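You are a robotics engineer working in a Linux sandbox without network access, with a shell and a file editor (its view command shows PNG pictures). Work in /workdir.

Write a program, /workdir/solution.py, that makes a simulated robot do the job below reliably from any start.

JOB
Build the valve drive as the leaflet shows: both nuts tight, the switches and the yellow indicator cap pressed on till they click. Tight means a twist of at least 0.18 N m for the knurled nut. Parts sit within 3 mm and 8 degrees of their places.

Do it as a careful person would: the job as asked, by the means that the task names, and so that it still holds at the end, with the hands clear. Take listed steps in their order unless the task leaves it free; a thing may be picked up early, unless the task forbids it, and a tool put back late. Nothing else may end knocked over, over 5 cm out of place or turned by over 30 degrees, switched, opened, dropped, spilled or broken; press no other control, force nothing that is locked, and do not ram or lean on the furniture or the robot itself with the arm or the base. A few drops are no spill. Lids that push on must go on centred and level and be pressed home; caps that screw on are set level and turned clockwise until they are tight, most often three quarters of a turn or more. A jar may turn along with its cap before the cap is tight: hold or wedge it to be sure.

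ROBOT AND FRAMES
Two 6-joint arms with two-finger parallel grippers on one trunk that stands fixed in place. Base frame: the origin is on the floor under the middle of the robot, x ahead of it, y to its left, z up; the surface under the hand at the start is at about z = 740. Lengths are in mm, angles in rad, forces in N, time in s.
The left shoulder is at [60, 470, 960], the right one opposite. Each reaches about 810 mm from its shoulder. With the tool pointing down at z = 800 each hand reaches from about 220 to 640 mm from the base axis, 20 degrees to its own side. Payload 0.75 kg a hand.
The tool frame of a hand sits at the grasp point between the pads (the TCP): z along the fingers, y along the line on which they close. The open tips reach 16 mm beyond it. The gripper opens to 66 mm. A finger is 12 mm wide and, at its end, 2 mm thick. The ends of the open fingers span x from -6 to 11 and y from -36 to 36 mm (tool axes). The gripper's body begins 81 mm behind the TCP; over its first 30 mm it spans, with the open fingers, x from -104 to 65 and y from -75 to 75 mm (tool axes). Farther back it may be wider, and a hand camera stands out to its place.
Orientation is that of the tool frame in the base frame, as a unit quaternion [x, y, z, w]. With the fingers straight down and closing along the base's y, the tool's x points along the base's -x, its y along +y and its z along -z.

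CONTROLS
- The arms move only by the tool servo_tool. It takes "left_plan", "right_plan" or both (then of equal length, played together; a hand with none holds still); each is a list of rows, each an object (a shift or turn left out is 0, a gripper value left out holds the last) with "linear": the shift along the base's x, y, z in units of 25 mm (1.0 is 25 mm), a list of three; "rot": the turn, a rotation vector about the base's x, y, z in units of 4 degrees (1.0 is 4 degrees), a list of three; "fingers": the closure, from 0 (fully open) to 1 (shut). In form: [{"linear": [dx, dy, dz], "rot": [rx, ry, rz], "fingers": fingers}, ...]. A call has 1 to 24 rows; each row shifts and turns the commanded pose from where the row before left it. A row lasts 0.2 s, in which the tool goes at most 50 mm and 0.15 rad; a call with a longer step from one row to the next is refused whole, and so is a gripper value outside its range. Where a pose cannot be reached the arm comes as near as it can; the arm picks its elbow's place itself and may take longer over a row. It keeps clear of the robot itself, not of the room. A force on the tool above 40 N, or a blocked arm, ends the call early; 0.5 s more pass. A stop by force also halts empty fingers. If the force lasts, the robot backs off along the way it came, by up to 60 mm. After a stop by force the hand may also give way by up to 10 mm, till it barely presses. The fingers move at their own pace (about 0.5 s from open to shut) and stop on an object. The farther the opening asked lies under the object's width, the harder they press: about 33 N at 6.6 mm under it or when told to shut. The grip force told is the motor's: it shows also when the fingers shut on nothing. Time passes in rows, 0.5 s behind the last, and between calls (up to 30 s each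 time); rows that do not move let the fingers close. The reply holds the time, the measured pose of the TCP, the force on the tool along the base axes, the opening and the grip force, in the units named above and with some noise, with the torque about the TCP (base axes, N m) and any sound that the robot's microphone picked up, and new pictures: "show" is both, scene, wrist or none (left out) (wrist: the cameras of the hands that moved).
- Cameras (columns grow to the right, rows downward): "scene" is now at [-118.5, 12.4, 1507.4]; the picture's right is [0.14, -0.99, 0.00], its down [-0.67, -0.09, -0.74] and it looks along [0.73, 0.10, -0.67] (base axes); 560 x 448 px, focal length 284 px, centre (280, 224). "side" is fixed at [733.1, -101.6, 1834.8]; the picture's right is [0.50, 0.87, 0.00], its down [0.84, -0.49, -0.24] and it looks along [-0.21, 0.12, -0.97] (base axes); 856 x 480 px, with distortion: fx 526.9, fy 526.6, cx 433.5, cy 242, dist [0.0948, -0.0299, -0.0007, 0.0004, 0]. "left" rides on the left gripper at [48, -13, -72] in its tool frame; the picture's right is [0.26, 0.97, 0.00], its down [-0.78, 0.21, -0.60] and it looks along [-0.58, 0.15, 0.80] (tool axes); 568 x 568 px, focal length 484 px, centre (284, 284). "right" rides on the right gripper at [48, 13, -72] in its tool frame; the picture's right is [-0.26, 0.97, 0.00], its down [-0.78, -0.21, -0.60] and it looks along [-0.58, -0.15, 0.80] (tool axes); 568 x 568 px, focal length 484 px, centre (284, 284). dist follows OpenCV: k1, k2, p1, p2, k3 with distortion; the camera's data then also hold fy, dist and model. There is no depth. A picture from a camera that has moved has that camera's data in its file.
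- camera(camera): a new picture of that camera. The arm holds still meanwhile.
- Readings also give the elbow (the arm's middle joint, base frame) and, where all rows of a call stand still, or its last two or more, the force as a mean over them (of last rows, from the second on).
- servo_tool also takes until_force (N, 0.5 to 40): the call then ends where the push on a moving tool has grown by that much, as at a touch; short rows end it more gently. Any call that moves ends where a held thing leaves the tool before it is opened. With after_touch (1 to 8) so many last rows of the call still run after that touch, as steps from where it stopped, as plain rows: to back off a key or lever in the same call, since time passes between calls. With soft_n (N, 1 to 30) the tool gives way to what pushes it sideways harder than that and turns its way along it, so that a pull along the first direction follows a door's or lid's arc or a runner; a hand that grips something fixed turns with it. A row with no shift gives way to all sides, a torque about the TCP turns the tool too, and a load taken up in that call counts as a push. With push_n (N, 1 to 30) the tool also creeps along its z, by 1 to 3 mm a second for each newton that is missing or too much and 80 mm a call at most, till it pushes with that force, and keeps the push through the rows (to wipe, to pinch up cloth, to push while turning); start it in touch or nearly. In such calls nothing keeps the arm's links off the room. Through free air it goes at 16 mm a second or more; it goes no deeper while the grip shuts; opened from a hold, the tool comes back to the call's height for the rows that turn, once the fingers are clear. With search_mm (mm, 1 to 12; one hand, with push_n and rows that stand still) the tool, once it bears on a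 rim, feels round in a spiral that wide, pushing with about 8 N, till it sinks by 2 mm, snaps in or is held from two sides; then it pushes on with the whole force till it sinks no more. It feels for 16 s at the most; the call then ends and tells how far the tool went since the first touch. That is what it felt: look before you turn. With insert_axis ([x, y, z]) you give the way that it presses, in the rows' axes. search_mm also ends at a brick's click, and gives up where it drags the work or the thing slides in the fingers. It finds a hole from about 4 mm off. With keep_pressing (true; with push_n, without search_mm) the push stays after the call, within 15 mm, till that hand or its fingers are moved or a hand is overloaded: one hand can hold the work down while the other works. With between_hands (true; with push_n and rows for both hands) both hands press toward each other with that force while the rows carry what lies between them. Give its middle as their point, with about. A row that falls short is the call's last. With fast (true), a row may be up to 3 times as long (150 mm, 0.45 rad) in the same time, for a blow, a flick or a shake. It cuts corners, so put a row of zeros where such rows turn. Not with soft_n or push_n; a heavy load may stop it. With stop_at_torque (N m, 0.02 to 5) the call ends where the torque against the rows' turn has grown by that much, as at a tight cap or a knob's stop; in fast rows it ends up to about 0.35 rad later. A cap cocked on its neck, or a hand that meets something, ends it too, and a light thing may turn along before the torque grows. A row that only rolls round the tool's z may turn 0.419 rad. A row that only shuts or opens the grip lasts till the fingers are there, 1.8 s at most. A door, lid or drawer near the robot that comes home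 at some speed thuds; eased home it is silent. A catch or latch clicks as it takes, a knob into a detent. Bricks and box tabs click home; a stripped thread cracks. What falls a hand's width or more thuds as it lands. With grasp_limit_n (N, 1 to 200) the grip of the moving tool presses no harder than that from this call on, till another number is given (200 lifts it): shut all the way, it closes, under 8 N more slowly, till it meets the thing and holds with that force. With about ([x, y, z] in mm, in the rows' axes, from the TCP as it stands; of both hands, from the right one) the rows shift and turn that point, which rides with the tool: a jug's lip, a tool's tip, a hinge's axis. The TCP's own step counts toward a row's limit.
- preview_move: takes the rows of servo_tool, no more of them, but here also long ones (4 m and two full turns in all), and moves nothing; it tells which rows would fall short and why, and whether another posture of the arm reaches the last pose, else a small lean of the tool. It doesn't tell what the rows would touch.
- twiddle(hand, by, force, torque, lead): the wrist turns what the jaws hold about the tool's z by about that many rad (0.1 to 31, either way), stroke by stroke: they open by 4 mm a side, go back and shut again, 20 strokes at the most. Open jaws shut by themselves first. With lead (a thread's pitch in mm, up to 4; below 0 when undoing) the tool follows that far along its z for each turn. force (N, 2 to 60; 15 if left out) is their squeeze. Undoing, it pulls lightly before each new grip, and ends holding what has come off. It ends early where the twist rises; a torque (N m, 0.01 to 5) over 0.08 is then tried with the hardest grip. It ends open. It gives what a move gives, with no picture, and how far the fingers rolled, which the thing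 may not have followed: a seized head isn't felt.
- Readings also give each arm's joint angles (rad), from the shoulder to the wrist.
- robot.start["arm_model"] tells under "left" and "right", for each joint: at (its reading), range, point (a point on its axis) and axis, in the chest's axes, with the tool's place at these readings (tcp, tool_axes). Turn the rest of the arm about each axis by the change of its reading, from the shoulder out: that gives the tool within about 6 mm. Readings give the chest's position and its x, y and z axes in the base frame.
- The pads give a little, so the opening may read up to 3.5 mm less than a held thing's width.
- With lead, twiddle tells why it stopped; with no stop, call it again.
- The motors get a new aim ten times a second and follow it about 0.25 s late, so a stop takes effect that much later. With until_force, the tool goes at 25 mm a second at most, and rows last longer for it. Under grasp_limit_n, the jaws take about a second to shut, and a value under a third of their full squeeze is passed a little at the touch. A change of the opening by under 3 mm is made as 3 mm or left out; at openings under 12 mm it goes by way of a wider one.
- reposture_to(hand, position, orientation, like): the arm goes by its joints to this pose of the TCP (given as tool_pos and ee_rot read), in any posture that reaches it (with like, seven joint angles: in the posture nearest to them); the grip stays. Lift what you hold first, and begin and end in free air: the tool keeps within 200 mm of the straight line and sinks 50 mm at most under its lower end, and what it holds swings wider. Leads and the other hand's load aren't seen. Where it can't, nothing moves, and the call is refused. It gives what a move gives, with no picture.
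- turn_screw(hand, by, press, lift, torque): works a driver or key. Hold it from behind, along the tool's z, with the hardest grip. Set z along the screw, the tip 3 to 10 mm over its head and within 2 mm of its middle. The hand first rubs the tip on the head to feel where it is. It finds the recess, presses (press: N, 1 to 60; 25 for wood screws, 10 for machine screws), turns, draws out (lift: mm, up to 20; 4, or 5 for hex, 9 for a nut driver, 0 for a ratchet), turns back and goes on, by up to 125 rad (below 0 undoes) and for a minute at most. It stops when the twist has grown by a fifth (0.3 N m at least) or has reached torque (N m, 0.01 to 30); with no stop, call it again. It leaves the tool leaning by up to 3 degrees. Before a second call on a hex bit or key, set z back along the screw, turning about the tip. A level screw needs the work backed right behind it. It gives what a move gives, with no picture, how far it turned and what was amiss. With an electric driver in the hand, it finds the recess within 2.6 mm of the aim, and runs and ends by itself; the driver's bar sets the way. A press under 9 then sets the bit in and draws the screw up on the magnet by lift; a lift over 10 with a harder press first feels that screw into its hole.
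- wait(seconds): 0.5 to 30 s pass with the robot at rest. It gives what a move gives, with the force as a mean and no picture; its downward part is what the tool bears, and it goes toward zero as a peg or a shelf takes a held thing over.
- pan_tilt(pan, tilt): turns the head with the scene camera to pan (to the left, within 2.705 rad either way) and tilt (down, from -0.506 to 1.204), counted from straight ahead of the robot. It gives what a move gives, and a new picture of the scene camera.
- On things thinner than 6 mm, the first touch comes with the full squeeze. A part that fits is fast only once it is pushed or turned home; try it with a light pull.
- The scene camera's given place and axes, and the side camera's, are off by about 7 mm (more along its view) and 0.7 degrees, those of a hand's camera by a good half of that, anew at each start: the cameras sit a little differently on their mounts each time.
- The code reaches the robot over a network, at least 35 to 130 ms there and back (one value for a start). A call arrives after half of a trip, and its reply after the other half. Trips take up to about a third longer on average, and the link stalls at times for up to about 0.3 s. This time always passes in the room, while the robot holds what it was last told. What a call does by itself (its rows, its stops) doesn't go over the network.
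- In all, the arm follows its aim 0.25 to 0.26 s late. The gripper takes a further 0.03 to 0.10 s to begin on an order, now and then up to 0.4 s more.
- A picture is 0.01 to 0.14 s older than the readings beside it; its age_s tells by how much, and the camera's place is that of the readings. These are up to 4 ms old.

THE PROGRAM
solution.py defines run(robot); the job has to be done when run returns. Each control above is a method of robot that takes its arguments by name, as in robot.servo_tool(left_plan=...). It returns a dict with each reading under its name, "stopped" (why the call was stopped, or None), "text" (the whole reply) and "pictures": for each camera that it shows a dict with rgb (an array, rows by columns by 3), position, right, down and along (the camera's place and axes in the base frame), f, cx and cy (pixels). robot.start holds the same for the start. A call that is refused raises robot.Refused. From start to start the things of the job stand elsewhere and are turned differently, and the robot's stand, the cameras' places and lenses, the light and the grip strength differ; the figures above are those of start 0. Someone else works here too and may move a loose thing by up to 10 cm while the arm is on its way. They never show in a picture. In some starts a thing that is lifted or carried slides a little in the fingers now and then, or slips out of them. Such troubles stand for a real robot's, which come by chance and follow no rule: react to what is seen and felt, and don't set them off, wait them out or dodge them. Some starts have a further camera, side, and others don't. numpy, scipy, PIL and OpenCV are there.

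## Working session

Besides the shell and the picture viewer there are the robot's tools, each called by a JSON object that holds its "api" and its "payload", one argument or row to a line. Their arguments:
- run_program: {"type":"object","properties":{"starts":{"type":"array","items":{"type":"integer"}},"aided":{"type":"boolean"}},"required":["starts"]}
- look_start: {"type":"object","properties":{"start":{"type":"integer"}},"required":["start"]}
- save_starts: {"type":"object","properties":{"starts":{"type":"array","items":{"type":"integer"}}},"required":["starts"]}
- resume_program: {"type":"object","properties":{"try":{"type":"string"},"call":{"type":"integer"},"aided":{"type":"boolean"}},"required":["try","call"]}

Start 0 reads:
time_s: 0.0
left_tool_pos: [322.3, 144.5, 1029.7]
left_ee_rot: [0.002, 1.0, 0.006, -0.005]
left_force: [0.0, -0.7, -0.5]
left_wrist_torque: [0.02, -0.01, 0.0]
left_gripper_width: 65.9
left_gripper_force: 0.2
left_joint angles: [0.894, 0.213, 0.0, 1.396, 0.0, 1.55, 0.888]
left_elbow: [135.9, 375.0, 1241.0]
right_tool_pos: [367.2, -198.0, 1035.8]
right_ee_rot: [-0.003, 1.0, -0.004, -0.006]
right_force: [-1.5, -0.7, 0.0]
right_wrist_torque: [0.0, -0.03, -0.05]
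right_gripper_width: 65.9
right_gripper_force: 0.1
right_joint angles: [0.724, 0.183, 0.0, 1.415, 0.002, 1.557, 0.717]
right_elbow: [145.2, -395.1, 1244.2]
chest position: [-0.1, -0.1, 959.9]
chest axes: [[1.0, 0.0004, 0.0], [-0.0004, 1.0, 0.0], [0.0, 0.0, 1.0]]
head pan, tilt: [0.14, 0.738]
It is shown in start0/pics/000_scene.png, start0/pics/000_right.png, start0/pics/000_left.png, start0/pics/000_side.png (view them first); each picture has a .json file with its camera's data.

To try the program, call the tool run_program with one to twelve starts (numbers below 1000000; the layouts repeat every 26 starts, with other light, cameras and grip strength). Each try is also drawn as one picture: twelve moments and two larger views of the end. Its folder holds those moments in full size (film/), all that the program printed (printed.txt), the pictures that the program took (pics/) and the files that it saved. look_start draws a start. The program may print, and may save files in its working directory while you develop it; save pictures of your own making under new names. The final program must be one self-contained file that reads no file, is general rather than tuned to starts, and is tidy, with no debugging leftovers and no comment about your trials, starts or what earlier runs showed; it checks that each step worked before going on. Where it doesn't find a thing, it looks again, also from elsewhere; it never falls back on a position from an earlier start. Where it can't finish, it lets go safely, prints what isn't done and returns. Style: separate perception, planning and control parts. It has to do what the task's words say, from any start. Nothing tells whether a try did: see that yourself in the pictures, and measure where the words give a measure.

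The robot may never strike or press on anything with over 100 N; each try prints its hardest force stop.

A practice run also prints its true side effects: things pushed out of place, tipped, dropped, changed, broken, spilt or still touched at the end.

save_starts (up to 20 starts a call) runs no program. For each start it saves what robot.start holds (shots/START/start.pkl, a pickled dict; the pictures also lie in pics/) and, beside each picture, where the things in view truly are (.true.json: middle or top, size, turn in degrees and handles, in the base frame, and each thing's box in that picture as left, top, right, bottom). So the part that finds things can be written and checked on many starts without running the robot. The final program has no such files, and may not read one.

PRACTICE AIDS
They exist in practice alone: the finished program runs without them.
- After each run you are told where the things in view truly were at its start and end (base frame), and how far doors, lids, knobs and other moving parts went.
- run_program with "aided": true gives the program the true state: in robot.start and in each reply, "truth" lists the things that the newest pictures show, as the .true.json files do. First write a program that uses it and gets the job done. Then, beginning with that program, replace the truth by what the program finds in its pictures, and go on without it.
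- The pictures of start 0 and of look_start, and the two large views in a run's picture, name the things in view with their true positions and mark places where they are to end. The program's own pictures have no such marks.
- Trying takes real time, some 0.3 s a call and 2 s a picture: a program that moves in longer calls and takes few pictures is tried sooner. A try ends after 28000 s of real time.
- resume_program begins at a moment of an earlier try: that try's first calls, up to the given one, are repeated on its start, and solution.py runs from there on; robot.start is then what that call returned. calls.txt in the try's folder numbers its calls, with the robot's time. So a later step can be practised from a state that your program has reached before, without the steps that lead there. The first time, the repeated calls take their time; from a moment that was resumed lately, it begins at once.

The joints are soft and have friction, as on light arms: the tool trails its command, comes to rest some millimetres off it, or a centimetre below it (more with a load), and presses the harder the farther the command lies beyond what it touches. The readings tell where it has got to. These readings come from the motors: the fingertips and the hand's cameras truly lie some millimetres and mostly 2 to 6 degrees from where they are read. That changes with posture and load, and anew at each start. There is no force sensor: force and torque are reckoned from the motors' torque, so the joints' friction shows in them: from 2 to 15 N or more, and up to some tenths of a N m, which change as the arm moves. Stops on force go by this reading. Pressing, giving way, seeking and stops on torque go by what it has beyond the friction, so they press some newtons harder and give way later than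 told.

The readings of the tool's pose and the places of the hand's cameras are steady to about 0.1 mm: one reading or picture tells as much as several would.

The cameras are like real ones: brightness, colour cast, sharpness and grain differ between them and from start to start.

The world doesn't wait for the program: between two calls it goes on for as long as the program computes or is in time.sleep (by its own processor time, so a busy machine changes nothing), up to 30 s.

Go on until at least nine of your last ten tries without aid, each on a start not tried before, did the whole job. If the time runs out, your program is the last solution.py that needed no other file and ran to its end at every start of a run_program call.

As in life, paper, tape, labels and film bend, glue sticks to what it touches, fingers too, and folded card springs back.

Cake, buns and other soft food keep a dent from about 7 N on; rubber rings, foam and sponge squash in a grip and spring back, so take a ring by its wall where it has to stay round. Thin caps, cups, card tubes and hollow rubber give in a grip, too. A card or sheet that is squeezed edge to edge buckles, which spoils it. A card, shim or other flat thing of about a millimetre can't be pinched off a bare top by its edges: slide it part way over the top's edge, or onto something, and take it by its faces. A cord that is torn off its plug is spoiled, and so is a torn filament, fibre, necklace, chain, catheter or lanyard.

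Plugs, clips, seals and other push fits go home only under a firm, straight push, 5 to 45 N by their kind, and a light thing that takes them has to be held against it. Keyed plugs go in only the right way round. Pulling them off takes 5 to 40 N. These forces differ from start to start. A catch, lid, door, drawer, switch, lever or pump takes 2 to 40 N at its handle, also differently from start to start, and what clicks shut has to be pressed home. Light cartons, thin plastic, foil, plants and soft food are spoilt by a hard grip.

```bash
cd /workdir; ls -laR . | head -100; cat start0/pics/*.json
```

```text
.:
total 16
drwxr-xr-x  4 agent agent 4096 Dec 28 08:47 .
drwxr-xr-x 22 root  root  4096 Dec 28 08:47 ..
drwxr-xr-x  2 agent agent 4096 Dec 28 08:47 pics
drwxr-xr-x  3 agent agent 4096 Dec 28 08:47 start0

./pics:
total 8
drwxr-xr-x 2 agent agent 4096 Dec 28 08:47 .
drwxr-xr-x 4 agent agent 4096 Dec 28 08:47 ..

./start0:
total 12
drwxr-xr-x 3 agent agent 4096 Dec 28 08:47 .
drwxr-xr-x 4 agent agent 4096 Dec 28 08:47 ..
drwxr-xr-x 2 agent agent 4096 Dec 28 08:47 pics

./start0/pics:
total 1688
drwxr-xr-x 2 agent agent   4096 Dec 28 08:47 .
drwxr-xr-x 3 agent agent   4096 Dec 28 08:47 ..
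-rw-r--r-- 1 agent agent    196 Jan  1  1970 000_left.json
-rw-r--r-- 1 agent agent 434058 Jan  1  1970 000_left.png
-rw-r--r-- 1 agent agent    199 Jan  1  1970 000_right.json
-rw-r--r-- 1 agent agent 416628 Jan  1  1970 000_right.png
-rw-r--r-- 1 agent agent    194 Jan  1  1970 000_scene.json
-rw-r--r-- 1 agent agent 333970 Jan  1  1970 000_scene.png
-rw-r--r-- 1 agent agent    273 Jan  1  1970 000_side.json
-rw-r--r-- 1 agent agent 515272 Jan  1  1970 000_side.png
{"position": [274.5, 130.8, 1101.8], "right": [-0.2523, 0.9676, 0.0138], "down": [0.7827, 0.1957, 0.5908], "along": [0.5689, 0.1599, -0.8067], "f": 484.4, "cx": 284.0, "cy": 284.0, "age_s": 0.094}{"position": [319.8, -184.3, 1108.4], "right": [0.2508, 0.9679, -0.0132], "down": [0.7841, -0.1951, 0.5891], "along": [0.5677, -0.1581, -0.8079], "f": 484.4, "cx": 284.0, "cy": 284.0, "age_s": 0.093}{"position": [-118.5, 12.4, 1507.4], "right": [0.14, -0.9902, 0.0], "down": [-0.6669, -0.0943, -0.7391], "along": [0.7319, 0.1035, -0.6736], "f": 283.9, "cx": 280.0, "cy": 224.0, "age_s": 0.062}{"position": [733.1, -101.6, 1834.8], "right": [0.5007, 0.8656, 0.0], "down": [0.8398, -0.4857, -0.2426], "along": [-0.21, 0.1214, -0.9701], "f": 526.9, "cx": 433.5, "cy": 242.0, "fy": 526.6, "dist": [0.0948, -0.0299, -0.0007, 0.0004, 0], "model": "radial", "age_s": 0.071}
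```

View /workdir/start0/pics/000_scene.png

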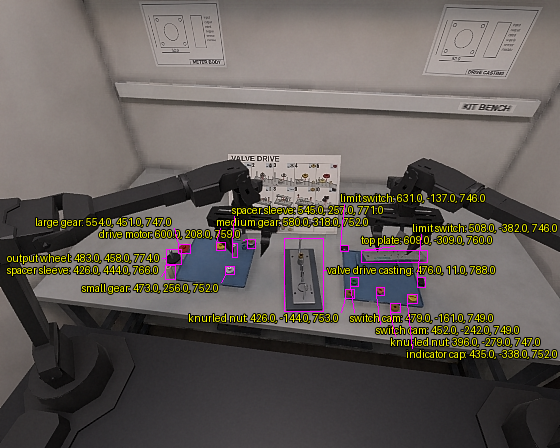

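View /workdir/start0/pics/000_right.png

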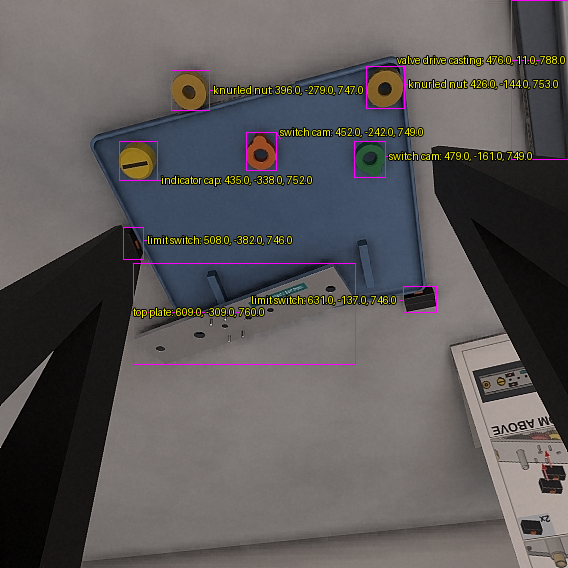

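View /workdir/start0/pics/000_left.png

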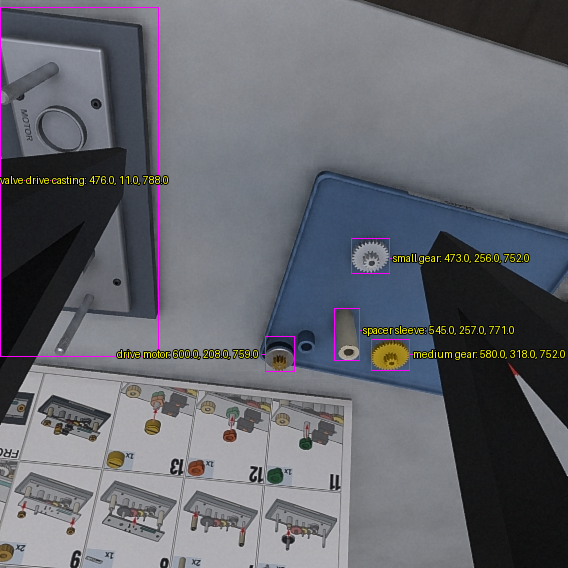

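View /workdir/start0/pics/000_side.png

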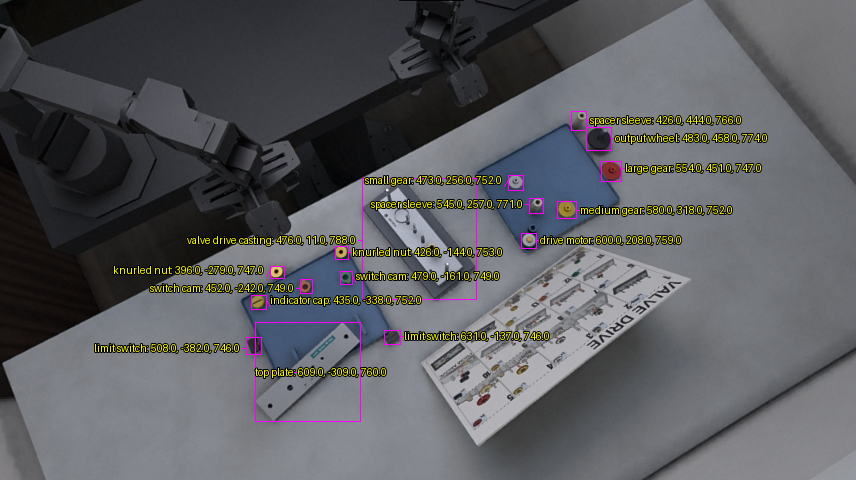

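{"api": "save_starts", "payload": {
  "starts": [0,1,2,3,4,5,6,7,8,9,10,11,12,13,14,15,16,17,18,19]
}}

```text
shots/0: start.pkl, pics/000_scene.true.json, pics/000_right.true.json, pics/000_left.true.json, pics/000_side.true.json
shots/1: start.pkl, pics/000_scene.true.json, pics/000_right.true.json, pics/000_left.true.json, pics/000_side.true.json
shots/2: start.pkl, pics/000_scene.true.json, pics/000_right.true.json, pics/000_left.true.json, pics/000_side.true.json
shots/3: start.pkl, pics/000_scene.true.json, pics/000_right.true.json, pics/000_left.true.json, pics/000_side.true.json
shots/4: start.pkl, pics/000_scene.true.json, pics/000_right.true.json, pics/000_left.true.json, pics/000_side.true.json
shots/5: start.pkl, pics/000_scene.true.json, pics/000_right.true.json, pics/000_left.true.json, pics/000_side.true.json
shots/6: start.pkl, pics/000_scene.true.json, pics/000_right.true.json, pics/000_left.true.json, pics/000_side.true.json
shots/7: start.pkl, pics/000_scene.true.json, pics/000_right.true.json, pics/000_left.true.json, pics/000_side.true.json
shots/8: start.pkl, pics/000_scene.true.json, pics/000_right.true.json, pics/000_left.true.json, pics/000_side.true.json
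shots/9: start.pkl, pics/000_scene.true.json, pics/000_right.true.json, pics/000_left.true.json, pics/000_side.true.json
shots/10: start.pkl, pics/000_scene.true.json, pics/000_right.true.json, pics/000_left.true.json, pics/000_side.true.json
shots/11: start.pkl, pics/000_scene.true.json, pics/000_right.true.json, pics/000_left.true.json, pics/000_side.true.json
shots/12: start.pkl, pics/000_scene.true.json, pics/000_right.true.json, pics/000_left.true.json, pics/000_side.true.json
shots/13: start.pkl, pics/000_scene.true.json, pics/000_right.true.json, pics/000_left.true.json, pics/000_side.true.json
shots/14: start.pkl, pics/000_scene.true.json, pics/000_right.true.json, pics/000_left.true.json, pics/000_side.true.json
shots/15: start.pkl, pics/000_scene.true.json, pics/000_right.true.json, pics/000_left.true.json, pics/000_side.true.json
shots/16: start.pkl, pics/000_scene.true.json, pics/000_right.true.json, pics/000_left.true.json, pics/000_side.true.json
shots/17: start.pkl, pics/000_scene.true.json, pics/000_right.true.json, pics/000_left.true.json, pics/000_side.true.json
shots/18: start.pkl, pics/000_scene.true.json, pics/000_right.true.json, pics/000_left.true.json, pics/000_side.true.json
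shots/19: start.pkl, pics/000_scene.true.json, pics/000_right.true.json, pics/000_left.true.json, pics/000_side.true.json
```

```bash
nproc; free -g; python3 --version; python3 -c "import cv2, scipy, numpy; print(cv2.__version__, scipy.__version__, numpy.__version__)"; pip list 2>/dev/null
```

```text
2
               total        used        free      shared  buff/cache   available
Mem:               3           0           3           0           0           3
Swap:              0           0           0
Python 3.13.15
4.12.0 1.16.1 2.3.5
```

```bash
cd /workdir; ls shots/0/pics; python3 -c "
import pickle, json
s=pickle.load(open('shots/0/start.pkl','rb'))
for k,v in s.items():
    if k=='pictures':
        for c,p in v.items(): print(c,{a:(b if a!='rgb' else b.shape) for a,b in p.items()})
    else: print(k, v)
for t in json.load(open('shots/0/pics/000_side.true.json')): print(t)
"
```

```text
000_left.json
000_left.png
000_left.true.json
000_right.json
000_right.png
000_right.true.json
000_scene.json
000_scene.png
000_scene.true.json
000_side.json
000_side.png
000_side.true.json
stopped None
text time_s: 0.0
left_tool_pos: [322.3, 144.5, 1029.7]
left_ee_rot: [0.002, 1.0, 0.006, -0.005]
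left_force: [0.0, -0.7, -0.5]
left_wrist_torque: [0.02, -0.01, 0.0]
left_gripper_width: 65.9
left_gripper_force: 0.2
left_joint angles: [0.894, 0.213, 0.0, 1.396, 0.0, 1.55, 0.888]
left_elbow: [135.9, 375.0, 1241.0]
right_tool_pos: [367.2, -198.0, 1035.8]
right_ee_rot: [-0.003, 1.0, -0.004, -0.006]
right_force: [-1.5, -0.7, 0.0]
right_wrist_torque: [0.0, -0.03, -0.05]
right_gripper_width: 65.9
right_gripper_force: 0.1
right_joint angles: [0.724, 0.183, 0.0, 1.415, 0.002, 1.557, 0.717]
right_elbow: [145.2, -395.1, 1244.2]
chest position: [-0.1, -0.1, 959.9]
chest axes: [[1.0, 0.0004, 0.0], [-0.0004, 1.0, 0.0], [0.0, 0.0, 1.0]]
head pan, tilt: [0.14, 0.738]
time_s 0.0
left_tool_pos [322.3, 144.5, 1029.7]
left_ee_rot [0.002, 1.0, 0.006, -0.005]
left_force [0.0, -0.7, -0.5]
left_wrist_torque [0.02, -0.01, 0.0]
left_gripper_width 65.9
left_gripper_force 0.2
left_joint angles [0.894, 0.213, 0.0, 1.396, 0.0, 1.55, 0.888]
left_elbow [135.9, 375.0, 1241.0]
right_tool_pos [367.2, -198.0, 1035.8]
right_ee_rot [-0.003, 1.0, -0.004, -0.006]
right_force [-1.5, -0.7, 0.0]
right_wrist_torque [0.0, -0.03, -0.05]
right_gripper_width 65.9
right_gripper_force 0.1
right_joint angles [0.724, 0.183, 0.0, 1.415, 0.002, 1.557, 0.717]
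right_elbow [145.2, -395.1, 1244.2]
chest position [-0.1, -0.1, 959.9]
chest axes [[1.0, 0.0004, 0.0], [-0.0004, 1.0, 0.0], [0.0, 0.0, 1.0]]
head pan, tilt [0.14, 0.738]
scene {'position': array([-118.5,   12.4, 1507.4]), 'right': array([ 0.14  , -0.9902,  0.    ]), 'down': array([-0.6669, -0.0943, -0.7391]), 'along': array([ 0.7319,  0.1035, -0.6736]), 'f': 283.9, 'cx': 280.0, 'cy': 224.0, 'age_s': 0.062, 'rgb': (448, 560, 3)}
right {'position': array([ 319.8, -184.3, 1108.4]), 'right': array([ 0.2508,  0.9679, -0.0132]), 'down': array([ 0.7841, -0.1951,  0.5891]), 'along': array([ 0.5677, -0.1581, -0.8079]), 'f': 484.4, 'cx': 284.0, 'cy': 284.0, 'age_s': 0.093, 'rgb': (568, 568, 3)}
left {'position': array([ 274.5,  130.8, 1101.8]), 'right': array([-0.2523,  0.9676,  0.0138]), 'down': array([0.7827, 0.1957, 0.5908]), 'along': array([ 0.5689,  0.1599, -0.8067]), 'f': 484.4, 'cx': 284.0, 'cy': 284.0, 'age_s': 0.094, 'rgb': (568, 568, 3)}
side {'position': array([ 733.1, -101.6, 1834.8]), 'right': array([0.5007, 0.8656, 0.    ]), 'down': array([ 0.8398, -0.4857, -0.2426]), 'along': array([-0.21  ,  0.1214, -0.9701]), 'f': 526.9, 'cx': 433.5, 'cy': 242.0, 'fy': 526.6, 'dist': array([ 0.0948, -0.0299, -0.0007,  0.0004,  0.    ]), 'model': 'radial', 'age_s': 0.071, 'rgb': (480, 856, 3)}
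arm_model {'left': {'at': [0.89291, 0.21293, 0.0, 1.39574, 0.0, 1.5495, 0.8889], 'range': [[-3.05433, 3.05433], [-1.81514, 1.22173], [0.0, 0.0], [0.03491, 3.10669], [-3.05433, 3.05433], [-1.8326, 2.19911], [-3.05433, 3.05433]], 'point': [[60.0, 470.0, -48.0], [60.0, 470.0, 0.0], [60.0, 470.0, 0.0], [136.2, 375.3, 280.6], [261.6, 219.6, 273.1], [324.2, 141.8, 269.3], [323.2, 143.1, 164.6]], 'axis': [[0.0, 0.0, -1.0], [0.7789, 0.6271, 0.0], [0.0, 0.0, 0.0], [0.7789, 0.6271, 0.0], [-0.6267, 0.7784, 0.0378], [0.7789, 0.6271, 0.0], [0.0104, -0.0129, 0.9999]], 'slides': [False, False, False, False, False, False, False], 'tcp': [322.2, 144.4, 69.6], 'tool_axes': [[-0.9999, 0.0032, 0.0097], [0.0033, 0.9999, 0.0129], [-0.0096, 0.0129, -0.9999]]}, 'right': {'at': [0.72414, 0.18413, 0.0, 1.41564, 0.0014, 1.55736, 0.71733], 'range': [[-3.05433, 3.05433], [-1.81514, 1.22173], [0.0, 0.0], [0.03491, 3.10669], [-3.05433, 3.05433], [-1.8326, 2.19911], [-3.05433, 3.05433]], 'point': [[60.0, -470.0, -48.1], [60.0, -470.0, 0.0], [60.0, -470.0, 0.0], [145.0, -394.8, 284.0], [294.7, -262.4, 278.3], [369.6, -196.2, 275.4], [368.3, -197.2, 170.6]], 'axis': [[0.0, 0.0, 1.0], [-0.6625, 0.7491, 0.0], [0.0, 0.0, 0.0], [-0.6625, 0.7491, 0.0], [0.7488, 0.6622, -0.0289], [-0.6624, 0.7491, 0.0014], [-0.0126, -0.0092, -0.9999]], 'slides': [False, False, False, False, False, False, False], 'tcp': [367.2, -198.0, 75.6], 'tool_axes': [[-0.9999, -0.006, 0.0118], [-0.0061, 0.9999, -0.0091], [-0.0118, -0.0092, -0.9999]]}}
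time_s
things
```

```bash
cd /workdir; python3 -c "
import pickle, json
d=json.load(open('shots/0/pics/000_side.true.json'))
print(d['time_s'])
for t in d['things']: print(json.dumps(t))
"
```

```text
0.0
{"name": "valve drive casting", "centre": [476.0, 11.0, 788.0], "size": [250.0, 110.0, 95.0], "yaw": 9.0, "tilt": 0, "foot_top_z": [740.0, 835.0], "box": [362, 178, 476, 299]}
{"name": "drive motor", "centre": [600.0, 208.0, 759.0], "size": [28.0, 28.0, 29.0], "yaw": 11.0, "tilt": 0, "foot_top_z": [745.0, 774.0], "box": [521, 233, 536, 248]}
{"name": "small gear", "centre": [473.0, 256.0, 752.0], "size": [29.0, 29.0, 15.0], "yaw": 36.0, "tilt": 0, "foot_top_z": [745.0, 760.0], "box": [508, 175, 523, 190]}
{"name": "medium gear", "centre": [580.0, 318.0, 752.0], "size": [35.0, 35.0, 15.0], "yaw": 35.0, "tilt": 0, "foot_top_z": [745.0, 760.0], "box": [557, 201, 576, 218]}
{"name": "large gear", "centre": [554.0, 451.0, 747.0], "size": [41.0, 41.0, 15.0], "yaw": -70.0, "tilt": 0, "foot_top_z": [740.0, 755.0], "box": [601, 161, 621, 181]}
{"name": "output wheel", "centre": [483.0, 458.0, 774.0], "size": [47.0, 47.0, 69.0], "yaw": -8.0, "tilt": 0, "foot_top_z": [740.0, 809.0], "box": [586, 127, 611, 150]}
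{"name": "top plate", "centre": [609.0, -309.0, 760.0], "size": [220.0, 52.0, 13.0], "yaw": -77.0, "tilt": 12, "foot_top_z": [743.0, 777.0], "box": [255, 322, 360, 421]}
{"name": "spacer sleeve", "centre": [426.0, 444.0, 766.0], "size": [18.0, 18.0, 52.0], "yaw": 19.0, "tilt": 0, "foot_top_z": [740.0, 792.0], "box": [571, 111, 586, 130]}
{"name": "switch cam", "centre": [479.0, -161.0, 749.0], "size": [23.0, 27.0, 9.0], "yaw": 102.0, "tilt": 0, "foot_top_z": [745.0, 754.0], "box": [340, 271, 352, 284]}
{"name": "spacer sleeve", "centre": [545.0, 257.0, 771.0], "size": [18.0, 18.0, 52.0], "yaw": 38.0, "tilt": 0, "foot_top_z": [745.0, 797.0], "box": [529, 198, 543, 213]}
{"name": "switch cam", "centre": [452.0, -242.0, 749.0], "size": [23.0, 27.0, 9.0], "yaw": -102.0, "tilt": 0, "foot_top_z": [745.0, 754.0], "box": [300, 279, 312, 293]}
{"name": "knurled nut", "centre": [426.0, -144.0, 753.0], "size": [26.0, 26.0, 14.0], "yaw": -74.0, "tilt": 6, "foot_top_z": [744.0, 762.0], "box": [335, 246, 348, 259]}
{"name": "limit switch", "centre": [631.0, -137.0, 746.0], "size": [28.0, 12.0, 19.0], "yaw": -88.0, "tilt": 90, "foot_top_z": [740.0, 752.0], "box": [384, 330, 400, 344]}
{"name": "knurled nut", "centre": [396.0, -279.0, 747.0], "size": [26.0, 26.0, 14.0], "yaw": -93.0, "tilt": 0, "foot_top_z": [740.0, 754.0], "box": [270, 266, 284, 278]}
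{"name": "limit switch", "centre": [508.0, -382.0, 746.0], "size": [28.0, 12.0, 19.0], "yaw": 175.0, "tilt": 90, "foot_top_z": [740.0, 752.0], "box": [246, 337, 261, 354]}
{"name": "indicator cap", "centre": [435.0, -338.0, 752.0], "size": [26.0, 26.0, 15.0], "yaw": -94.0, "tilt": 0, "foot_top_z": [745.0, 760.0], "box": [251, 295, 266, 309]}
```

{"api": "save_starts", "payload": {
  "starts": [20,21,22,23,24,25]
}}

```text
shots/20: start.pkl, pics/000_scene.true.json, pics/000_right.true.json, pics/000_left.true.json, pics/000_side.true.json
shots/21: start.pkl, pics/000_scene.true.json, pics/000_right.true.json, pics/000_left.true.json, pics/000_side.true.json
shots/22: start.pkl, pics/000_scene.true.json, pics/000_right.true.json, pics/000_left.true.json, pics/000_side.true.json
shots/23: start.pkl, pics/000_scene.true.json, pics/000_right.true.json, pics/000_left.true.json, pics/000_side.true.json
shots/24: start.pkl, pics/000_scene.true.json, pics/000_right.true.json, pics/000_left.true.json, pics/000_side.true.json
shots/25: start.pkl, pics/000_scene.true.json, pics/000_right.true.json, pics/000_left.true.json, pics/000_side.true.json
```

```bash
cd /workdir; mkdir -p tools; cat > tools/layouts.py <<'E'
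import json,glob,pickle
for s in range(26):
    th={}
    for f in glob.glob(f'shots/{s}/pics/*.true.json'):
        for t in json.load(open(f))['things']:
            th[(t['name'],tuple(t['centre']))]=t
    st=pickle.load(open(f'shots/{s}/start.pkl','rb'))
    c=[t for t in th.values() if 'casting' in t['name']][0]
    print(s,len(th),list(st['pictures']), 'cast',c['centre'],c['yaw'],c['size'])
    print('    ',' '.join('%s(%d,%d,%d y%d t%d)'%(''.join(w[:2] for w in t['name'].split()),*t['centre'][:2],t['foot_top_z'][0],t['yaw'],t['tilt']) for k,t in sorted(th.items()) if 'casting' not in k[0]))
E
python3 tools/layouts.py
```

```text
0 16 ['scene', 'right', 'left', 'side'] cast [476.0, 11.0, 788.0] 9.0 [250.0, 110.0, 95.0]
     drmo(600,208,745 y11 t0) inca(435,-338,745 y-94 t0) knnu(396,-279,740 y-93 t0) knnu(426,-144,744 y-74 t6) lage(554,451,740 y-70 t0) lisw(508,-382,740 y175 t90) lisw(631,-137,740 y-88 t90) mege(580,318,745 y35 t0) ouwh(483,458,740 y-8 t0) smge(473,256,745 y36 t0) spsl(426,444,740 y19 t0) spsl(545,257,745 y38 t0) swca(452,-242,745 y-102 t0) swca(479,-161,745 y102 t0) topl(609,-309,743 y-77 t12)
1 16 ['scene', 'right', 'left', 'side'] cast [474.0, 53.0, 788.0] 180.0 [250.0, 110.0, 95.0]
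     drmo(399,437,740 y-135 t0) inca(518,-229,745 y-16 t0) knnu(445,-160,745 y-90 t0) knnu(457,-351,745 y155 t0) lage(498,300,745 y35 t0) lisw(430,-260,745 y73 t90) lisw(633,-315,740 y-91 t90) mege(576,314,745 y-19 t0) ouwh(554,205,745 y-2 t0) smge(431,228,745 y175 t0) spsl(492,409,745 y42 t0) spsl(523,465,740 y-158 t0) swca(395,-145,740 y6 t0) swca(555,-402,740 y-101 t0) topl(577,-250,755 y-90 t0)
2 16 ['scene', 'right', 'left', 'side'] cast [416.0, 132.0, 788.0] 42.0 [250.0, 110.0, 95.0]
     drmo(431,496,745 y-103 t0) inca(392,-296,740 y116 t0) knnu(333,-134,745 y-163 t0) knnu(473,-303,740 y-129 t0) lage(433,554,740 y-72 t0) lisw(345,-177,745 y-90 t0) lisw(384,-144,745 y80 t90) mege(353,349,745 y23 t0) ouwh(305,552,740 y162 t0) smge(382,415,745 y-26 t0) spsl(426,379,745 y27 t0) spsl(438,302,745 y4 t0) swca(421,-110,745 y-76 t0) swca(437,-59,745 y-174 t0) topl(524,-161,740 y158 t5)
3 16 ['scene', 'right', 'left', 'side'] cast [502.0, 79.0, 788.0] -64.0 [250.0, 110.0, 95.0]
     drmo(353,511,740 y96 t0) inca(552,-355,740 y172 t0) knnu(423,-153,745 y75 t0) knnu(446,-241,745 y89 t0) lage(393,312,745 y96 t0) lisw(380,-236,745 y-155 t90) lisw(438,-350,740 y-72 t90) mege(478,441,745 y136 t0) ouwh(536,351,745 y149 t0) smge(473,338,745 y13 t0) spsl(418,368,745 y-92 t0) spsl(584,449,740 y-98 t0) swca(380,-335,740 y-46 t0) swca(453,-200,745 y-90 t0) topl(527,-200,755 y-90 t0)
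4 16 ['scene', 'right', 'left', 'side'] cast [540.0, -11.0, 788.0] 14.0 [250.0, 110.0, 95.0]
     drmo(633,415,740 y-20 t0) inca(692,-259,740 y-3 t0) knnu(472,-388,744 y-101 t7) knnu(622,-247,745 y119 t0) lage(448,413,740 y-145 t0) lisw(514,-370,745 y-40 t90) lisw(515,-444,740 y-69 t90) mege(476,208,745 y133 t0) ouwh(582,201,745 y-157 t0) smge(670,172,740 y-6 t0) spsl(528,298,745 y151 t0) spsl(573,337,745 y157 t0) swca(518,-240,745 y46 t0) swca(578,-321,745 y-128 t0) topl(650,-417,742 y-112 t5)
5 16 ['scene', 'right', 'left', 'side'] cast [519.0, 61.0, 788.0] -7.0 [250.0, 110.0, 95.0]
     drmo(449,564,740 y171 t0) inca(473,-156,745 y-73 t0) knnu(465,-111,745 y-94 t0) knnu(518,-51,745 y-26 t0) lage(539,359,745 y165 t0) lisw(395,-211,740 y-104 t90) lisw(397,-284,740 y-92 t90) mege(505,548,740 y6 t0) ouwh(633,368,740 y-120 t0) smge(578,503,745 y26 t0) spsl(502,503,745 y82 t0) spsl(523,442,745 y42 t0) swca(469,-303,740 y125 t0) swca(535,-102,745 y115 t0) topl(612,-197,741 y72 t12)
6 16 ['scene', 'right', 'left', 'side'] cast [555.0, -15.0, 788.0] 134.0 [250.0, 110.0, 95.0]
     drmo(606,186,745 y-10 t0) inca(555,-454,740 y65 t0) knnu(495,-210,745 y-90 t0) knnu(601,-202,745 y53 t0) lage(582,283,745 y163 t0) lisw(482,-404,745 y176 t90) lisw(542,-292,745 y170 t90) mege(570,347,745 y-57 t0) ouwh(630,412,740 y80 t0) smge(499,336,745 y-76 t0) spsl(525,267,745 y107 t0) spsl(593,234,745 y22 t0) swca(534,-363,745 y-52 t0) swca(684,-249,740 y-17 t0) topl(614,-422,740 y89 t6)
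7 16 ['scene', 'right', 'left', 'side'] cast [539.0, -65.0, 788.0] 177.0 [250.0, 110.0, 95.0]
     drmo(539,372,745 y25 t0) inca(549,-344,745 y-177 t0) knnu(450,-279,735 y-120 t27) knnu(452,-453,740 y-33 t0) lage(572,195,745 y79 t0) lisw(479,-374,745 y-87 t90) lisw(541,-385,745 y-96 t90) mege(651,377,745 y-107 t0) ouwh(575,271,745 y-146 t0) smge(490,260,745 y-60 t0) spsl(447,318,740 y80 t0) spsl(668,299,745 y-39 t0) swca(564,-434,740 y158 t0) swca(656,-451,740 y-43 t0) topl(664,-296,743 y79 t12)
8 16 ['scene', 'right', 'left', 'side'] cast [507.0, 130.0, 788.0] 165.0 [250.0, 110.0, 95.0]
     drmo(519,448,745 y150 t0) inca(576,-50,745 y132 t0) knnu(476,-42,744 y-102 t7) knnu(576,-198,745 y62 t0) lage(457,404,745 y-32 t0) lisw(398,-270,740 y70 t90) lisw(469,-295,740 y-150 t90) mege(459,496,745 y-115 t0) ouwh(520,297,745 y-9 t0) smge(542,558,740 y-144 t0) spsl(570,400,745 y-19 t0) spsl(633,493,740 y145 t0) swca(449,-193,745 y-101 t0) swca(517,-172,745 y23 t0) topl(631,-126,740 y4 t5)
9 16 ['scene', 'right', 'left', 'side'] cast [509.0, 164.0, 788.0] -96.0 [250.0, 110.0, 95.0]
     drmo(479,404,745 y154 t0) inca(381,-195,745 y-58 t0) knnu(350,-98,736 y-160 t25) knnu(466,-177,745 y-66 t0) lage(477,465,745 y14 t0) lisw(495,-44,745 y96 t90) lisw(537,-247,740 y30 t90) mege(420,374,745 y-28 t0) ouwh(540,399,745 y-10 t0) smge(474,605,740 y-60 t0) spsl(349,463,740 y110 t0) spsl(426,600,740 y54 t0) swca(342,-18,740 y175 t0) swca(392,-39,745 y-76 t0) topl(570,-103,751 y8 t0)
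10 16 ['scene', 'right', 'left', 'side'] cast [481.0, 37.0, 788.0] -105.0 [250.0, 110.0, 95.0]
     drmo(606,453,740 y-12 t0) inca(481,-266,745 y29 t0) knnu(412,-377,740 y137 t0) knnu(469,-383,740 y-102 t0) lage(572,274,745 y37 t0) lisw(446,-168,745 y-135 t90) lisw(451,-330,745 y-91 t0) mege(522,392,745 y77 t0) ouwh(460,390,745 y176 t0) smge(431,234,745 y-61 t0) spsl(396,369,740 y-98 t0) spsl(511,440,740 y-14 t0) swca(454,-217,745 y-133 t0) swca(537,-211,745 y-126 t0) topl(584,-245,755 y-91 t0)
11 16 ['scene', 'right', 'left', 'side'] cast [455.0, 82.0, 788.0] 17.0 [250.0, 110.0, 95.0]
     drmo(500,365,745 y36 t0) inca(432,-392,740 y165 t0) knnu(381,-214,740 y76 t0) knnu(592,-385,740 y61 t0) lage(426,464,740 y-53 t0) lisw(440,-267,745 y-90 t0) lisw(501,-400,740 y39 t90) mege(589,344,745 y87 t0) ouwh(597,271,745 y-154 t0) smge(496,296,745 y-26 t0) spsl(441,341,745 y134 t0) spsl(505,223,745 y-130 t0) swca(440,-150,745 y-120 t0) swca(505,-282,745 y87 t0) topl(600,-209,751 y113 t2)
12 16 ['scene', 'right', 'left', 'side'] cast [485.0, 148.0, 788.0] -36.0 [250.0, 110.0, 95.0]
     drmo(494,495,745 y-62 t0) inca(451,-194,745 y-129 t0) knnu(423,-46,744 y69 t7) knnu(499,-145,745 y-2 t0) lage(526,383,745 y-70 t0) lisw(396,-116,740 y-104 t90) lisw(419,-296,740 y137 t90) mege(529,563,740 y-32 t0) ouwh(429,466,745 y107 t0) smge(402,563,740 y63 t0) spsl(471,373,745 y126 t0) spsl(631,489,740 y-180 t0) swca(442,-94,745 y167 t0) swca(511,-300,740 y104 t0) topl(617,-129,741 y75 t12)
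13 16 ['scene', 'right', 'left', 'side'] cast [553.0, 128.0, 788.0] 106.0 [250.0, 110.0, 95.0]
     drmo(578,497,745 y80 t0) inca(635,-143,740 y-6 t0) knnu(394,-78,740 y-73 t0) knnu(400,-174,735 y70 t28) lage(529,441,745 y86 t0) lisw(422,-284,740 y12 t90) lisw(529,-299,740 y-129 t90) mege(512,379,745 y59 t0) ouwh(494,559,740 y-109 t0) smge(437,457,745 y-99 t0) spsl(506,497,745 y62 t0) spsl(632,411,740 y-152 t0) swca(503,-150,745 y-90 t0) swca(564,-44,745 y-109 t0) topl(555,-88,745 y0 t12)
14 16 ['scene', 'right', 'left', 'side'] cast [560.0, 94.0, 788.0] -4.0 [250.0, 110.0, 95.0]
     drmo(527,425,745 y120 t0) inca(575,-352,740 y124 t0) knnu(485,-351,740 y36 t0) knnu(536,-207,745 y41 t0) lage(543,330,745 y-75 t0) lisw(489,-202,745 y57 t90) lisw(567,-283,745 y128 t90) mege(527,262,745 y143 t0) ouwh(626,270,745 y97 t0) smge(476,407,745 y-114 t0) spsl(481,348,745 y64 t0) spsl(611,376,745 y119 t0) swca(446,-201,740 y171 t0) swca(552,-153,745 y-50 t0) topl(660,-170,741 y-109 t12)
15 16 ['scene', 'right', 'left', 'side'] cast [535.0, -27.0, 788.0] -145.0 [250.0, 110.0, 95.0]
     drmo(535,331,745 y36 t0) inca(574,-454,740 y125 t0) knnu(454,-452,740 y64 t0) knnu(541,-301,745 y-149 t0) lage(639,249,745 y-170 t0) lisw(501,-294,745 y81 t90) lisw(503,-453,740 y149 t90) mege(499,185,745 y-90 t0) ouwh(658,182,745 y-92 t0) smge(659,406,740 y78 t0) spsl(504,412,740 y-46 t0) spsl(553,155,745 y8 t0) swca(531,-203,745 y175 t0) swca(574,-194,745 y169 t0) topl(652,-273,755 y-103 t0)
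16 16 ['scene', 'right', 'left', 'side'] cast [525.0, 113.0, 788.0] 164.0 [250.0, 110.0, 95.0]
     drmo(446,465,745 y130 t0) inca(542,-234,745 y138 t0) knnu(399,-73,736 y10 t27) knnu(554,-54,745 y82 t0) lage(507,474,745 y-74 t0) lisw(357,-125,740 y124 t90) lisw(428,-221,745 y104 t90) mege(491,327,745 y-176 t0) ouwh(633,369,740 y172 t0) smge(544,379,745 y-69 t0) spsl(522,425,745 y-34 t0) spsl(565,316,745 y175 t0) swca(509,-58,745 y56 t0) swca(561,-142,745 y153 t0) topl(604,-246,743 y88 t5)
17 16 ['scene', 'right', 'left', 'side'] cast [497.0, 11.0, 788.0] -13.0 [250.0, 110.0, 95.0]
     drmo(590,461,740 y-116 t0) inca(634,-291,740 y-154 t0) knnu(397,-226,740 y-67 t0) knnu(424,-335,744 y-139 t6) lage(512,274,745 y-94 t0) lisw(442,-148,745 y172 t90) lisw(506,-403,740 y-107 t90) mege(445,224,745 y-94 t0) ouwh(639,344,740 y4 t0) smge(548,381,745 y5 t0) spsl(495,353,745 y121 t0) spsl(558,272,745 y-70 t0) swca(467,-400,740 y113 t0) swca(506,-316,745 y179 t0) topl(577,-250,755 y-90 t0)
18 16 ['scene', 'right', 'left', 'side'] cast [577.0, 11.0, 788.0] 14.0 [250.0, 110.0, 95.0]
     drmo(480,407,740 y35 t0) inca(530,-342,745 y-106 t0) knnu(476,-262,744 y43 t4) knnu(496,-405,745 y-117 t0) lage(557,280,745 y-176 t0) lisw(438,-420,740 y73 t90) lisw(494,-368,745 y-91 t90) mege(479,157,745 y-97 t0) ouwh(674,205,740 y-176 t0) smge(668,400,740 y17 t0) spsl(609,325,745 y77 t0) spsl(623,159,745 y90 t0) swca(529,-280,745 y-15 t0) swca(573,-272,745 y34 t0) topl(619,-442,740 y-83 t5)
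19 16 ['scene', 'right', 'left', 'side'] cast [498.0, 29.0, 788.0] 38.0 [250.0, 110.0, 95.0]
     drmo(437,351,745 y15 t0) inca(451,-140,745 y-5 t0) knnu(427,-399,740 y-13 t0) knnu(494,-167,745 y150 t0) lage(545,462,740 y54 t0) lisw(512,-400,740 y-113 t90) lisw(567,-403,740 y121 t90) mege(532,327,745 y41 t0) ouwh(632,303,740 y-42 t0) smge(473,302,745 y165 t0) spsl(432,453,740 y-22 t0) spsl(521,390,745 y-160 t0) swca(406,-270,740 y-113 t0) swca(434,-334,745 y120 t0) topl(606,-286,745 y149 t5)
20 16 ['scene', 'right', 'left', 'side'] cast [462.0, -20.0, 788.0] 169.0 [250.0, 110.0, 95.0]
     drmo(506,333,745 y-179 t0) inca(551,-395,740 y-76 t0) knnu(440,-403,740 y-29 t0) knnu(487,-327,745 y-28 t0) lage(542,386,745 y-105 t0) lisw(445,-277,745 y-90 t0) lisw(518,-249,745 y44 t90) mege(435,239,745 y12 t0) ouwh(638,313,740 y105 t0) smge(567,232,745 y88 t0) spsl(431,306,745 y-89 t0) spsl(595,380,745 y155 t0) swca(498,-182,745 y-21 t0) swca(634,-136,740 y143 t0) topl(577,-250,755 y-90 t0)
21 16 ['scene', 'right', 'left', 'side'] cast [496.0, 176.0, 788.0] 170.0 [250.0, 110.0, 95.0]
     drmo(485,470,745 y-62 t0) inca(490,-302,740 y-38 t0) knnu(445,-118,745 y-90 t0) knnu(544,-52,745 y-174 t0) lage(513,390,745 y-90 t0) lisw(414,-304,740 y-82 t90) lisw(431,-212,745 y-104 t90) mege(577,416,745 y-160 t0) ouwh(463,314,745 y-55 t0) smge(449,420,745 y-90 t0) spsl(398,451,740 y132 t0) spsl(547,476,745 y-10 t0) swca(397,-156,740 y17 t0) swca(539,-191,745 y-52 t0) topl(616,-252,751 y-126 t0)
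22 16 ['scene', 'right', 'left', 'side'] cast [516.0, -49.0, 788.0] 20.0 [250.0, 110.0, 95.0]
     drmo(464,246,745 y122 t0) inca(521,-308,745 y-14 t0) knnu(618,-212,745 y109 t0) knnu(683,-320,740 y95 t0) lage(549,403,740 y158 t0) lisw(447,-247,740 y94 t90) lisw(555,-453,740 y-121 t90) mege(513,187,745 y65 t0) ouwh(452,412,740 y96 t0) smge(602,254,745 y87 t0) spsl(556,298,745 y-71 t0) spsl(610,412,740 y-120 t0) swca(446,-190,740 y-32 t0) swca(489,-355,745 y106 t0) topl(611,-351,745 y90 t5)
23 16 ['scene', 'right', 'left', 'side'] cast [441.0, 109.0, 788.0] -13.0 [250.0, 110.0, 95.0]
     drmo(422,495,740 y-108 t0) inca(583,-175,740 y0 t0) knnu(391,-136,745 y22 t0) knnu(427,-286,745 y163 t0) lage(512,316,745 y-169 t0) lisw(478,-98,745 y-18 t90) lisw(528,-349,740 y-169 t90) mege(515,388,745 y162 t0) ouwh(550,510,740 y25 t0) smge(407,346,745 y-86 t0) spsl(447,422,745 y50 t0) spsl(486,445,745 y-78 t0) swca(347,-170,740 y-169 t0) swca(417,-238,745 y-81 t0) topl(527,-200,755 y-90 t0)
24 16 ['scene', 'right', 'left', 'side'] cast [477.0, -163.0, 788.0] -170.0 [250.0, 110.0, 95.0]
     drmo(587,115,740 y-66 t0) inca(455,-470,745 y-90 t0) knnu(374,-554,740 y-144 t0) knnu(502,-293,744 y-111 t7) lage(422,303,740 y-16 t0) lisw(414,-308,745 y-60 t90) lisw(581,-303,740 y-99 t90) mege(380,153,745 y-133 t0) ouwh(465,88,745 y64 t0) smge(534,171,745 y-165 t0) spsl(348,203,740 y-29 t0) spsl(480,294,740 y21 t0) swca(407,-401,745 y58 t0) swca(453,-330,745 y-90 t0) topl(551,-491,744 y-114 t5)
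25 16 ['scene', 'right', 'left', 'side'] cast [494.0, 187.0, 788.0] -91.0 [250.0, 110.0, 95.0]
     drmo(612,613,740 y68 t0) inca(515,-254,740 y163 t0) knnu(447,-116,745 y170 t0) knnu(588,3,745 y160 t0) lage(493,456,745 y-105 t0) lisw(429,-5,745 y73 t90) lisw(452,-255,740 y-31 t90) mege(522,373,745 y-19 t0) ouwh(581,380,745 y-90 t0) smge(395,389,740 y-41 t0) spsl(438,495,745 y-174 t0) spsl(566,454,745 y163 t0) swca(540,-8,745 y-179 t0) swca(541,-188,745 y-60 t0) topl(634,-169,740 y-59 t7)
```

```bash
cd /workdir; cat > solution.py <<'E'
import numpy as np, os, sys
from scipy.spatial.transform import Rotation as Rot
def pose(r,h): return np.array(r[h+'_tool_pos']), Rot.from_quat(r[h+'_ee_rot'])
class A:
    def __init__(s,robot):
        s.robot=robot; s.r=robot.start
        s.cmd={h:pose(s.r,h) for h in ('left','right')}
    def go(s,h,p,R,fingers=None,show='wrist'):
        p0,R0=s.cmd[h]; d=np.array(p,float)-p0; rv=(R*R0.inv()).as_rotvec()
        n=int(max(1,np.ceil(np.linalg.norm(d)/30),np.ceil(np.linalg.norm(rv)/0.12)))
        row={'linear':list(d/n/25),'rot':list(np.degrees(rv)/n/4)}
        if fingers is not None: row['fingers']=fingers
        while n>0:
            k=min(n,24); n-=k
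            s.r=s.robot.servo_tool(**{h+'_plan':[row]*k},show='none')
        s.cmd[h]=(np.array(p,float),R)
        q,Q=pose(s.r,h)
        print(h,'cmd',p,'err',np.round(q-p,1),np.round(np.degrees((Q*R.inv()).as_rotvec()),1),s.r['stopped'],s.r[h+'_force'],s.r[h+'_joint angles'])
        if show=='wrist': s.robot.camera(camera=h)
DOWN=Rot.from_quat([0,1,0,0])
def run(robot):
    print(os.getcwd(), os.listdir('.'), sys.version, os.path.exists('/workdir/tools'))
    a=A(robot)
    a.go('left',[330,300,1030],DOWN,show=None)
    print(a.r['text'])
    T=Rot.from_euler('y',-30,degrees=True)
    for y,z in ((-110,960),(0,960),(110,960),(110,890),(0,890),(-110,890)):
        a.go('right',[630,y,z],Rot.from_euler('z',15,degrees=True)*T*DOWN)
    a.go('right',[450,0,930],DOWN)
    a.go('right',[400,0,930],DOWN)
    a.go('right',[560,-300,860],DOWN)
    a.go('right',[590,-137,800],DOWN)
    a.go('right',[450,-200,820],DOWN)
    a.go('left',[500,260,860],DOWN)
    a.go('left',[450,440,860],DOWN)
    r=robot.camera(camera='scene'); print(r['text']); print(r.keys())
E
```

```text
(no output)
```

{"api": "run_program", "payload": {
  "starts": [0],
  "aided": true
}}

```text
start 0: the program ran to its end; ended at 24 s after 28 calls; force stops 0; side effects: none; picture: runs/003_start0/film.png
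truly, at the start (base frame, mm): valve drive casting middle [476.0, 11.0, 788.0], turned 9.0 degrees; drive motor middle [600.0, 208.0, 759.0], turned 11.0 degrees; small gear middle [473.0, 256.0, 752.0], turned 36.0 degrees; medium gear middle [580.0, 318.0, 752.0], turned 35.0 degrees; large gear middle [554.0, 451.0, 747.0], turned -70.0 degrees; output wheel middle [483.0, 458.0, 774.0], turned -8.0 degrees; top plate middle [609.0, -309.0, 760.0], turned -77.0 degrees; spacer sleeve middle [426.0, 444.0, 766.0], turned 19.0 degrees; switch cam middle [479.0, -161.0, 749.0], turned 102.0 degrees; spacer sleeve middle [545.0, 257.0, 771.0], turned 38.0 degrees; switch cam middle [452.0, -242.0, 749.0], turned -102.0 degrees; knurled nut middle [426.0, -144.0, 753.0], turned -74.0 degrees; limit switch middle [631.0, -137.0, 746.0], turned -88.0 degrees; knurled nut middle [396.0, -279.0, 747.0], turned -93.0 degrees; limit switch middle [508.0, -382.0, 746.0], turned 175.0 degrees; indicator cap middle [435.0, -338.0, 752.0], turned -94.0 degrees
truly, at the end (base frame, mm): valve drive casting middle [476.0, 11.0, 788.0], turned 9.0 degrees; drive motor middle [600.0, 208.0, 759.0], turned 11.0 degrees; small gear middle [473.0, 256.0, 752.0], turned 36.0 degrees; medium gear middle [580.0, 318.0, 752.0], turned 35.0 degrees; large gear middle [554.0, 451.0, 747.0], turned -70.0 degrees; output wheel middle [483.0, 458.0, 774.0], turned -8.0 degrees; top plate middle [609.0, -309.0, 760.0], turned -77.0 degrees; spacer sleeve middle [426.0, 444.0, 766.0], turned 19.0 degrees; switch cam middle [479.0, -161.0, 749.0], turned 102.0 degrees; spacer sleeve middle [545.0, 257.0, 771.0], turned 38.0 degrees; switch cam middle [452.0, -242.0, 749.0], turned -102.0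 degrees; knurled nut middle [426.0, -144.0, 753.0], turned -74.0 degrees; limit switch middle [631.0, -137.0, 746.0], turned -88.0 degrees; knurled nut middle [396.0, -279.0, 747.0], turned -93.0 degrees; limit switch middle [508.0, -382.0, 746.0], turned 175.0 degrees; indicator cap middle [435.0, -338.0, 752.0], turned -94.0 degrees
h: 65.9
left_gripper_force: 0.0
left_joint angles: [0.56, -0.117, 0.0, 1.805, 0.005, 1.459, 0.565]
left_elbow: [80.1, 456.9, 1265.0]
right_tool_pos: [367.1, -198.1, 1035.8]
right_ee_rot: [-0.003, 1.0, -0.004, -0.006]
right_force: [-0.9, -0.3, 0.4]
right_wrist_torque: [0.06, 0.02, 0.0]
right_gripper_width: 65.9
right_gripper_force: 0.1
right_joint angles: [0.724, 0.183, 0.0, 1.415, 0.002, 1.557, 0.717]
right_elbow: [145.2, -395.1, 1244.2]
left joints allow a turn about the tool's z of: [3.491, -2.443]
chest position: [-0.1, -0.1, 959.9]
chest axes: [[1.0, 0.0, 0.0], [0.0, 1.0, 0.0], [0.0, 0.0, 1.0]]
head pan, tilt: [0.14, 0.738]
right cmd [630, -110, 960] err [-1.3 -0.2 -6.3] [-0.3  0.9  0.2] None [-9.4, -7.0, -1.0] [0.613, 1.033, 0.0, 0.318, -0.171, 1.312, 0.349]
right cmd [630, 0, 960] err [  -1.  -107.    -4.9] [0.1 0.6 0.2] None [-3.0, -1.7, 1.0] [0.618, 1.077, 0.0, 0.229, -0.171, 1.353, 0.349]
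right cmd [630, 110, 960] err [  -1.9 -215.3   -6. ] [0.1 0.6 0.3] None [-2.5, -2.7, 2.2] [0.62, 1.084, 0.0, 0.216, -0.173, 1.356, 0.351]
right cmd [630, 110, 890] err [  -4.  -216.7  -20.1] [-0.5  1.3  0.1] None [17.4, 11.8, -1.6] [0.621, 0.993, 0.0, 0.674, -0.201, 1.014, 0.421]
right cmd [630, 0, 890] err [  -2.2 -216.6  -18.8] [-0.4  1.3 -0.1] None [14.5, 5.7, -2.9] [0.449, 0.728, 0.0, 1.176, -0.133, 0.752, 0.264]
right cmd [630, -110, 890] err [  -4.1 -216.6  -15.7] [0.1 1.5 0.1] None [13.2, 3.3, -2.5] [0.243, 0.59, 0.0, 1.417, 0.026, 0.635, -0.037]
right cmd [450, 0, 930] err [  -4.2 -216.3  -13.1] [-0.9  1.   0.3] None [0.9, 2.0, -6.0] [0.583, 0.435, 0.0, 1.442, -0.003, 1.288, 0.578]
right cmd [400, 0, 930] err [  -1.  -214.2   -5.8] [-0.6  0.3  0.3] None [8.2, 5.8, 0.3] [0.648, 0.302, 0.0, 1.625, -0.003, 1.227, 0.642]
right cmd [560, -300, 860] err [  -7.6 -213.6   -0.9] [ 0.8  0.2 -0.2] None [-11.8, 0.6, 0.5] [-0.094, 0.6, 0.0, 1.365, 0.014, 1.183, -0.096]
right cmd [590, -137, 800] err [  -8.1 -212.5   -1.8] [0.8 0.2 0.2] None [-13.0, -2.4, 1.6] [0.222, 0.829, 0.0, 1.157, 0.016, 1.157, 0.211]
right cmd [450, -200, 820] err [  -5.7 -213.5   -4.2] [0.5 0.8 0. ] None [8.0, 2.0, -3.9] [0.14, 0.386, 0.0, 1.916, 0.016, 0.853, 0.131]
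left cmd [500, 260, 860] err [-5.7  2.4 -0.5] [-0.1  0.3  0.2] None [-8.6, 3.9, 0.4] [0.443, 0.557, 0.0, 1.44, 0.005, 1.15, 0.445]
left cmd [450, 440, 860] err [-2.6 -0.1 -3.7] [-0.6  0.9  0.2] None [10.0, -0.4, -2.0] [0.072, 0.302, 0.0, 1.881, 0.014, 0.974, 0.068]
taken
dict_keys(['stopped', 'text', 'taken', 'truth', 'pictures'])
```

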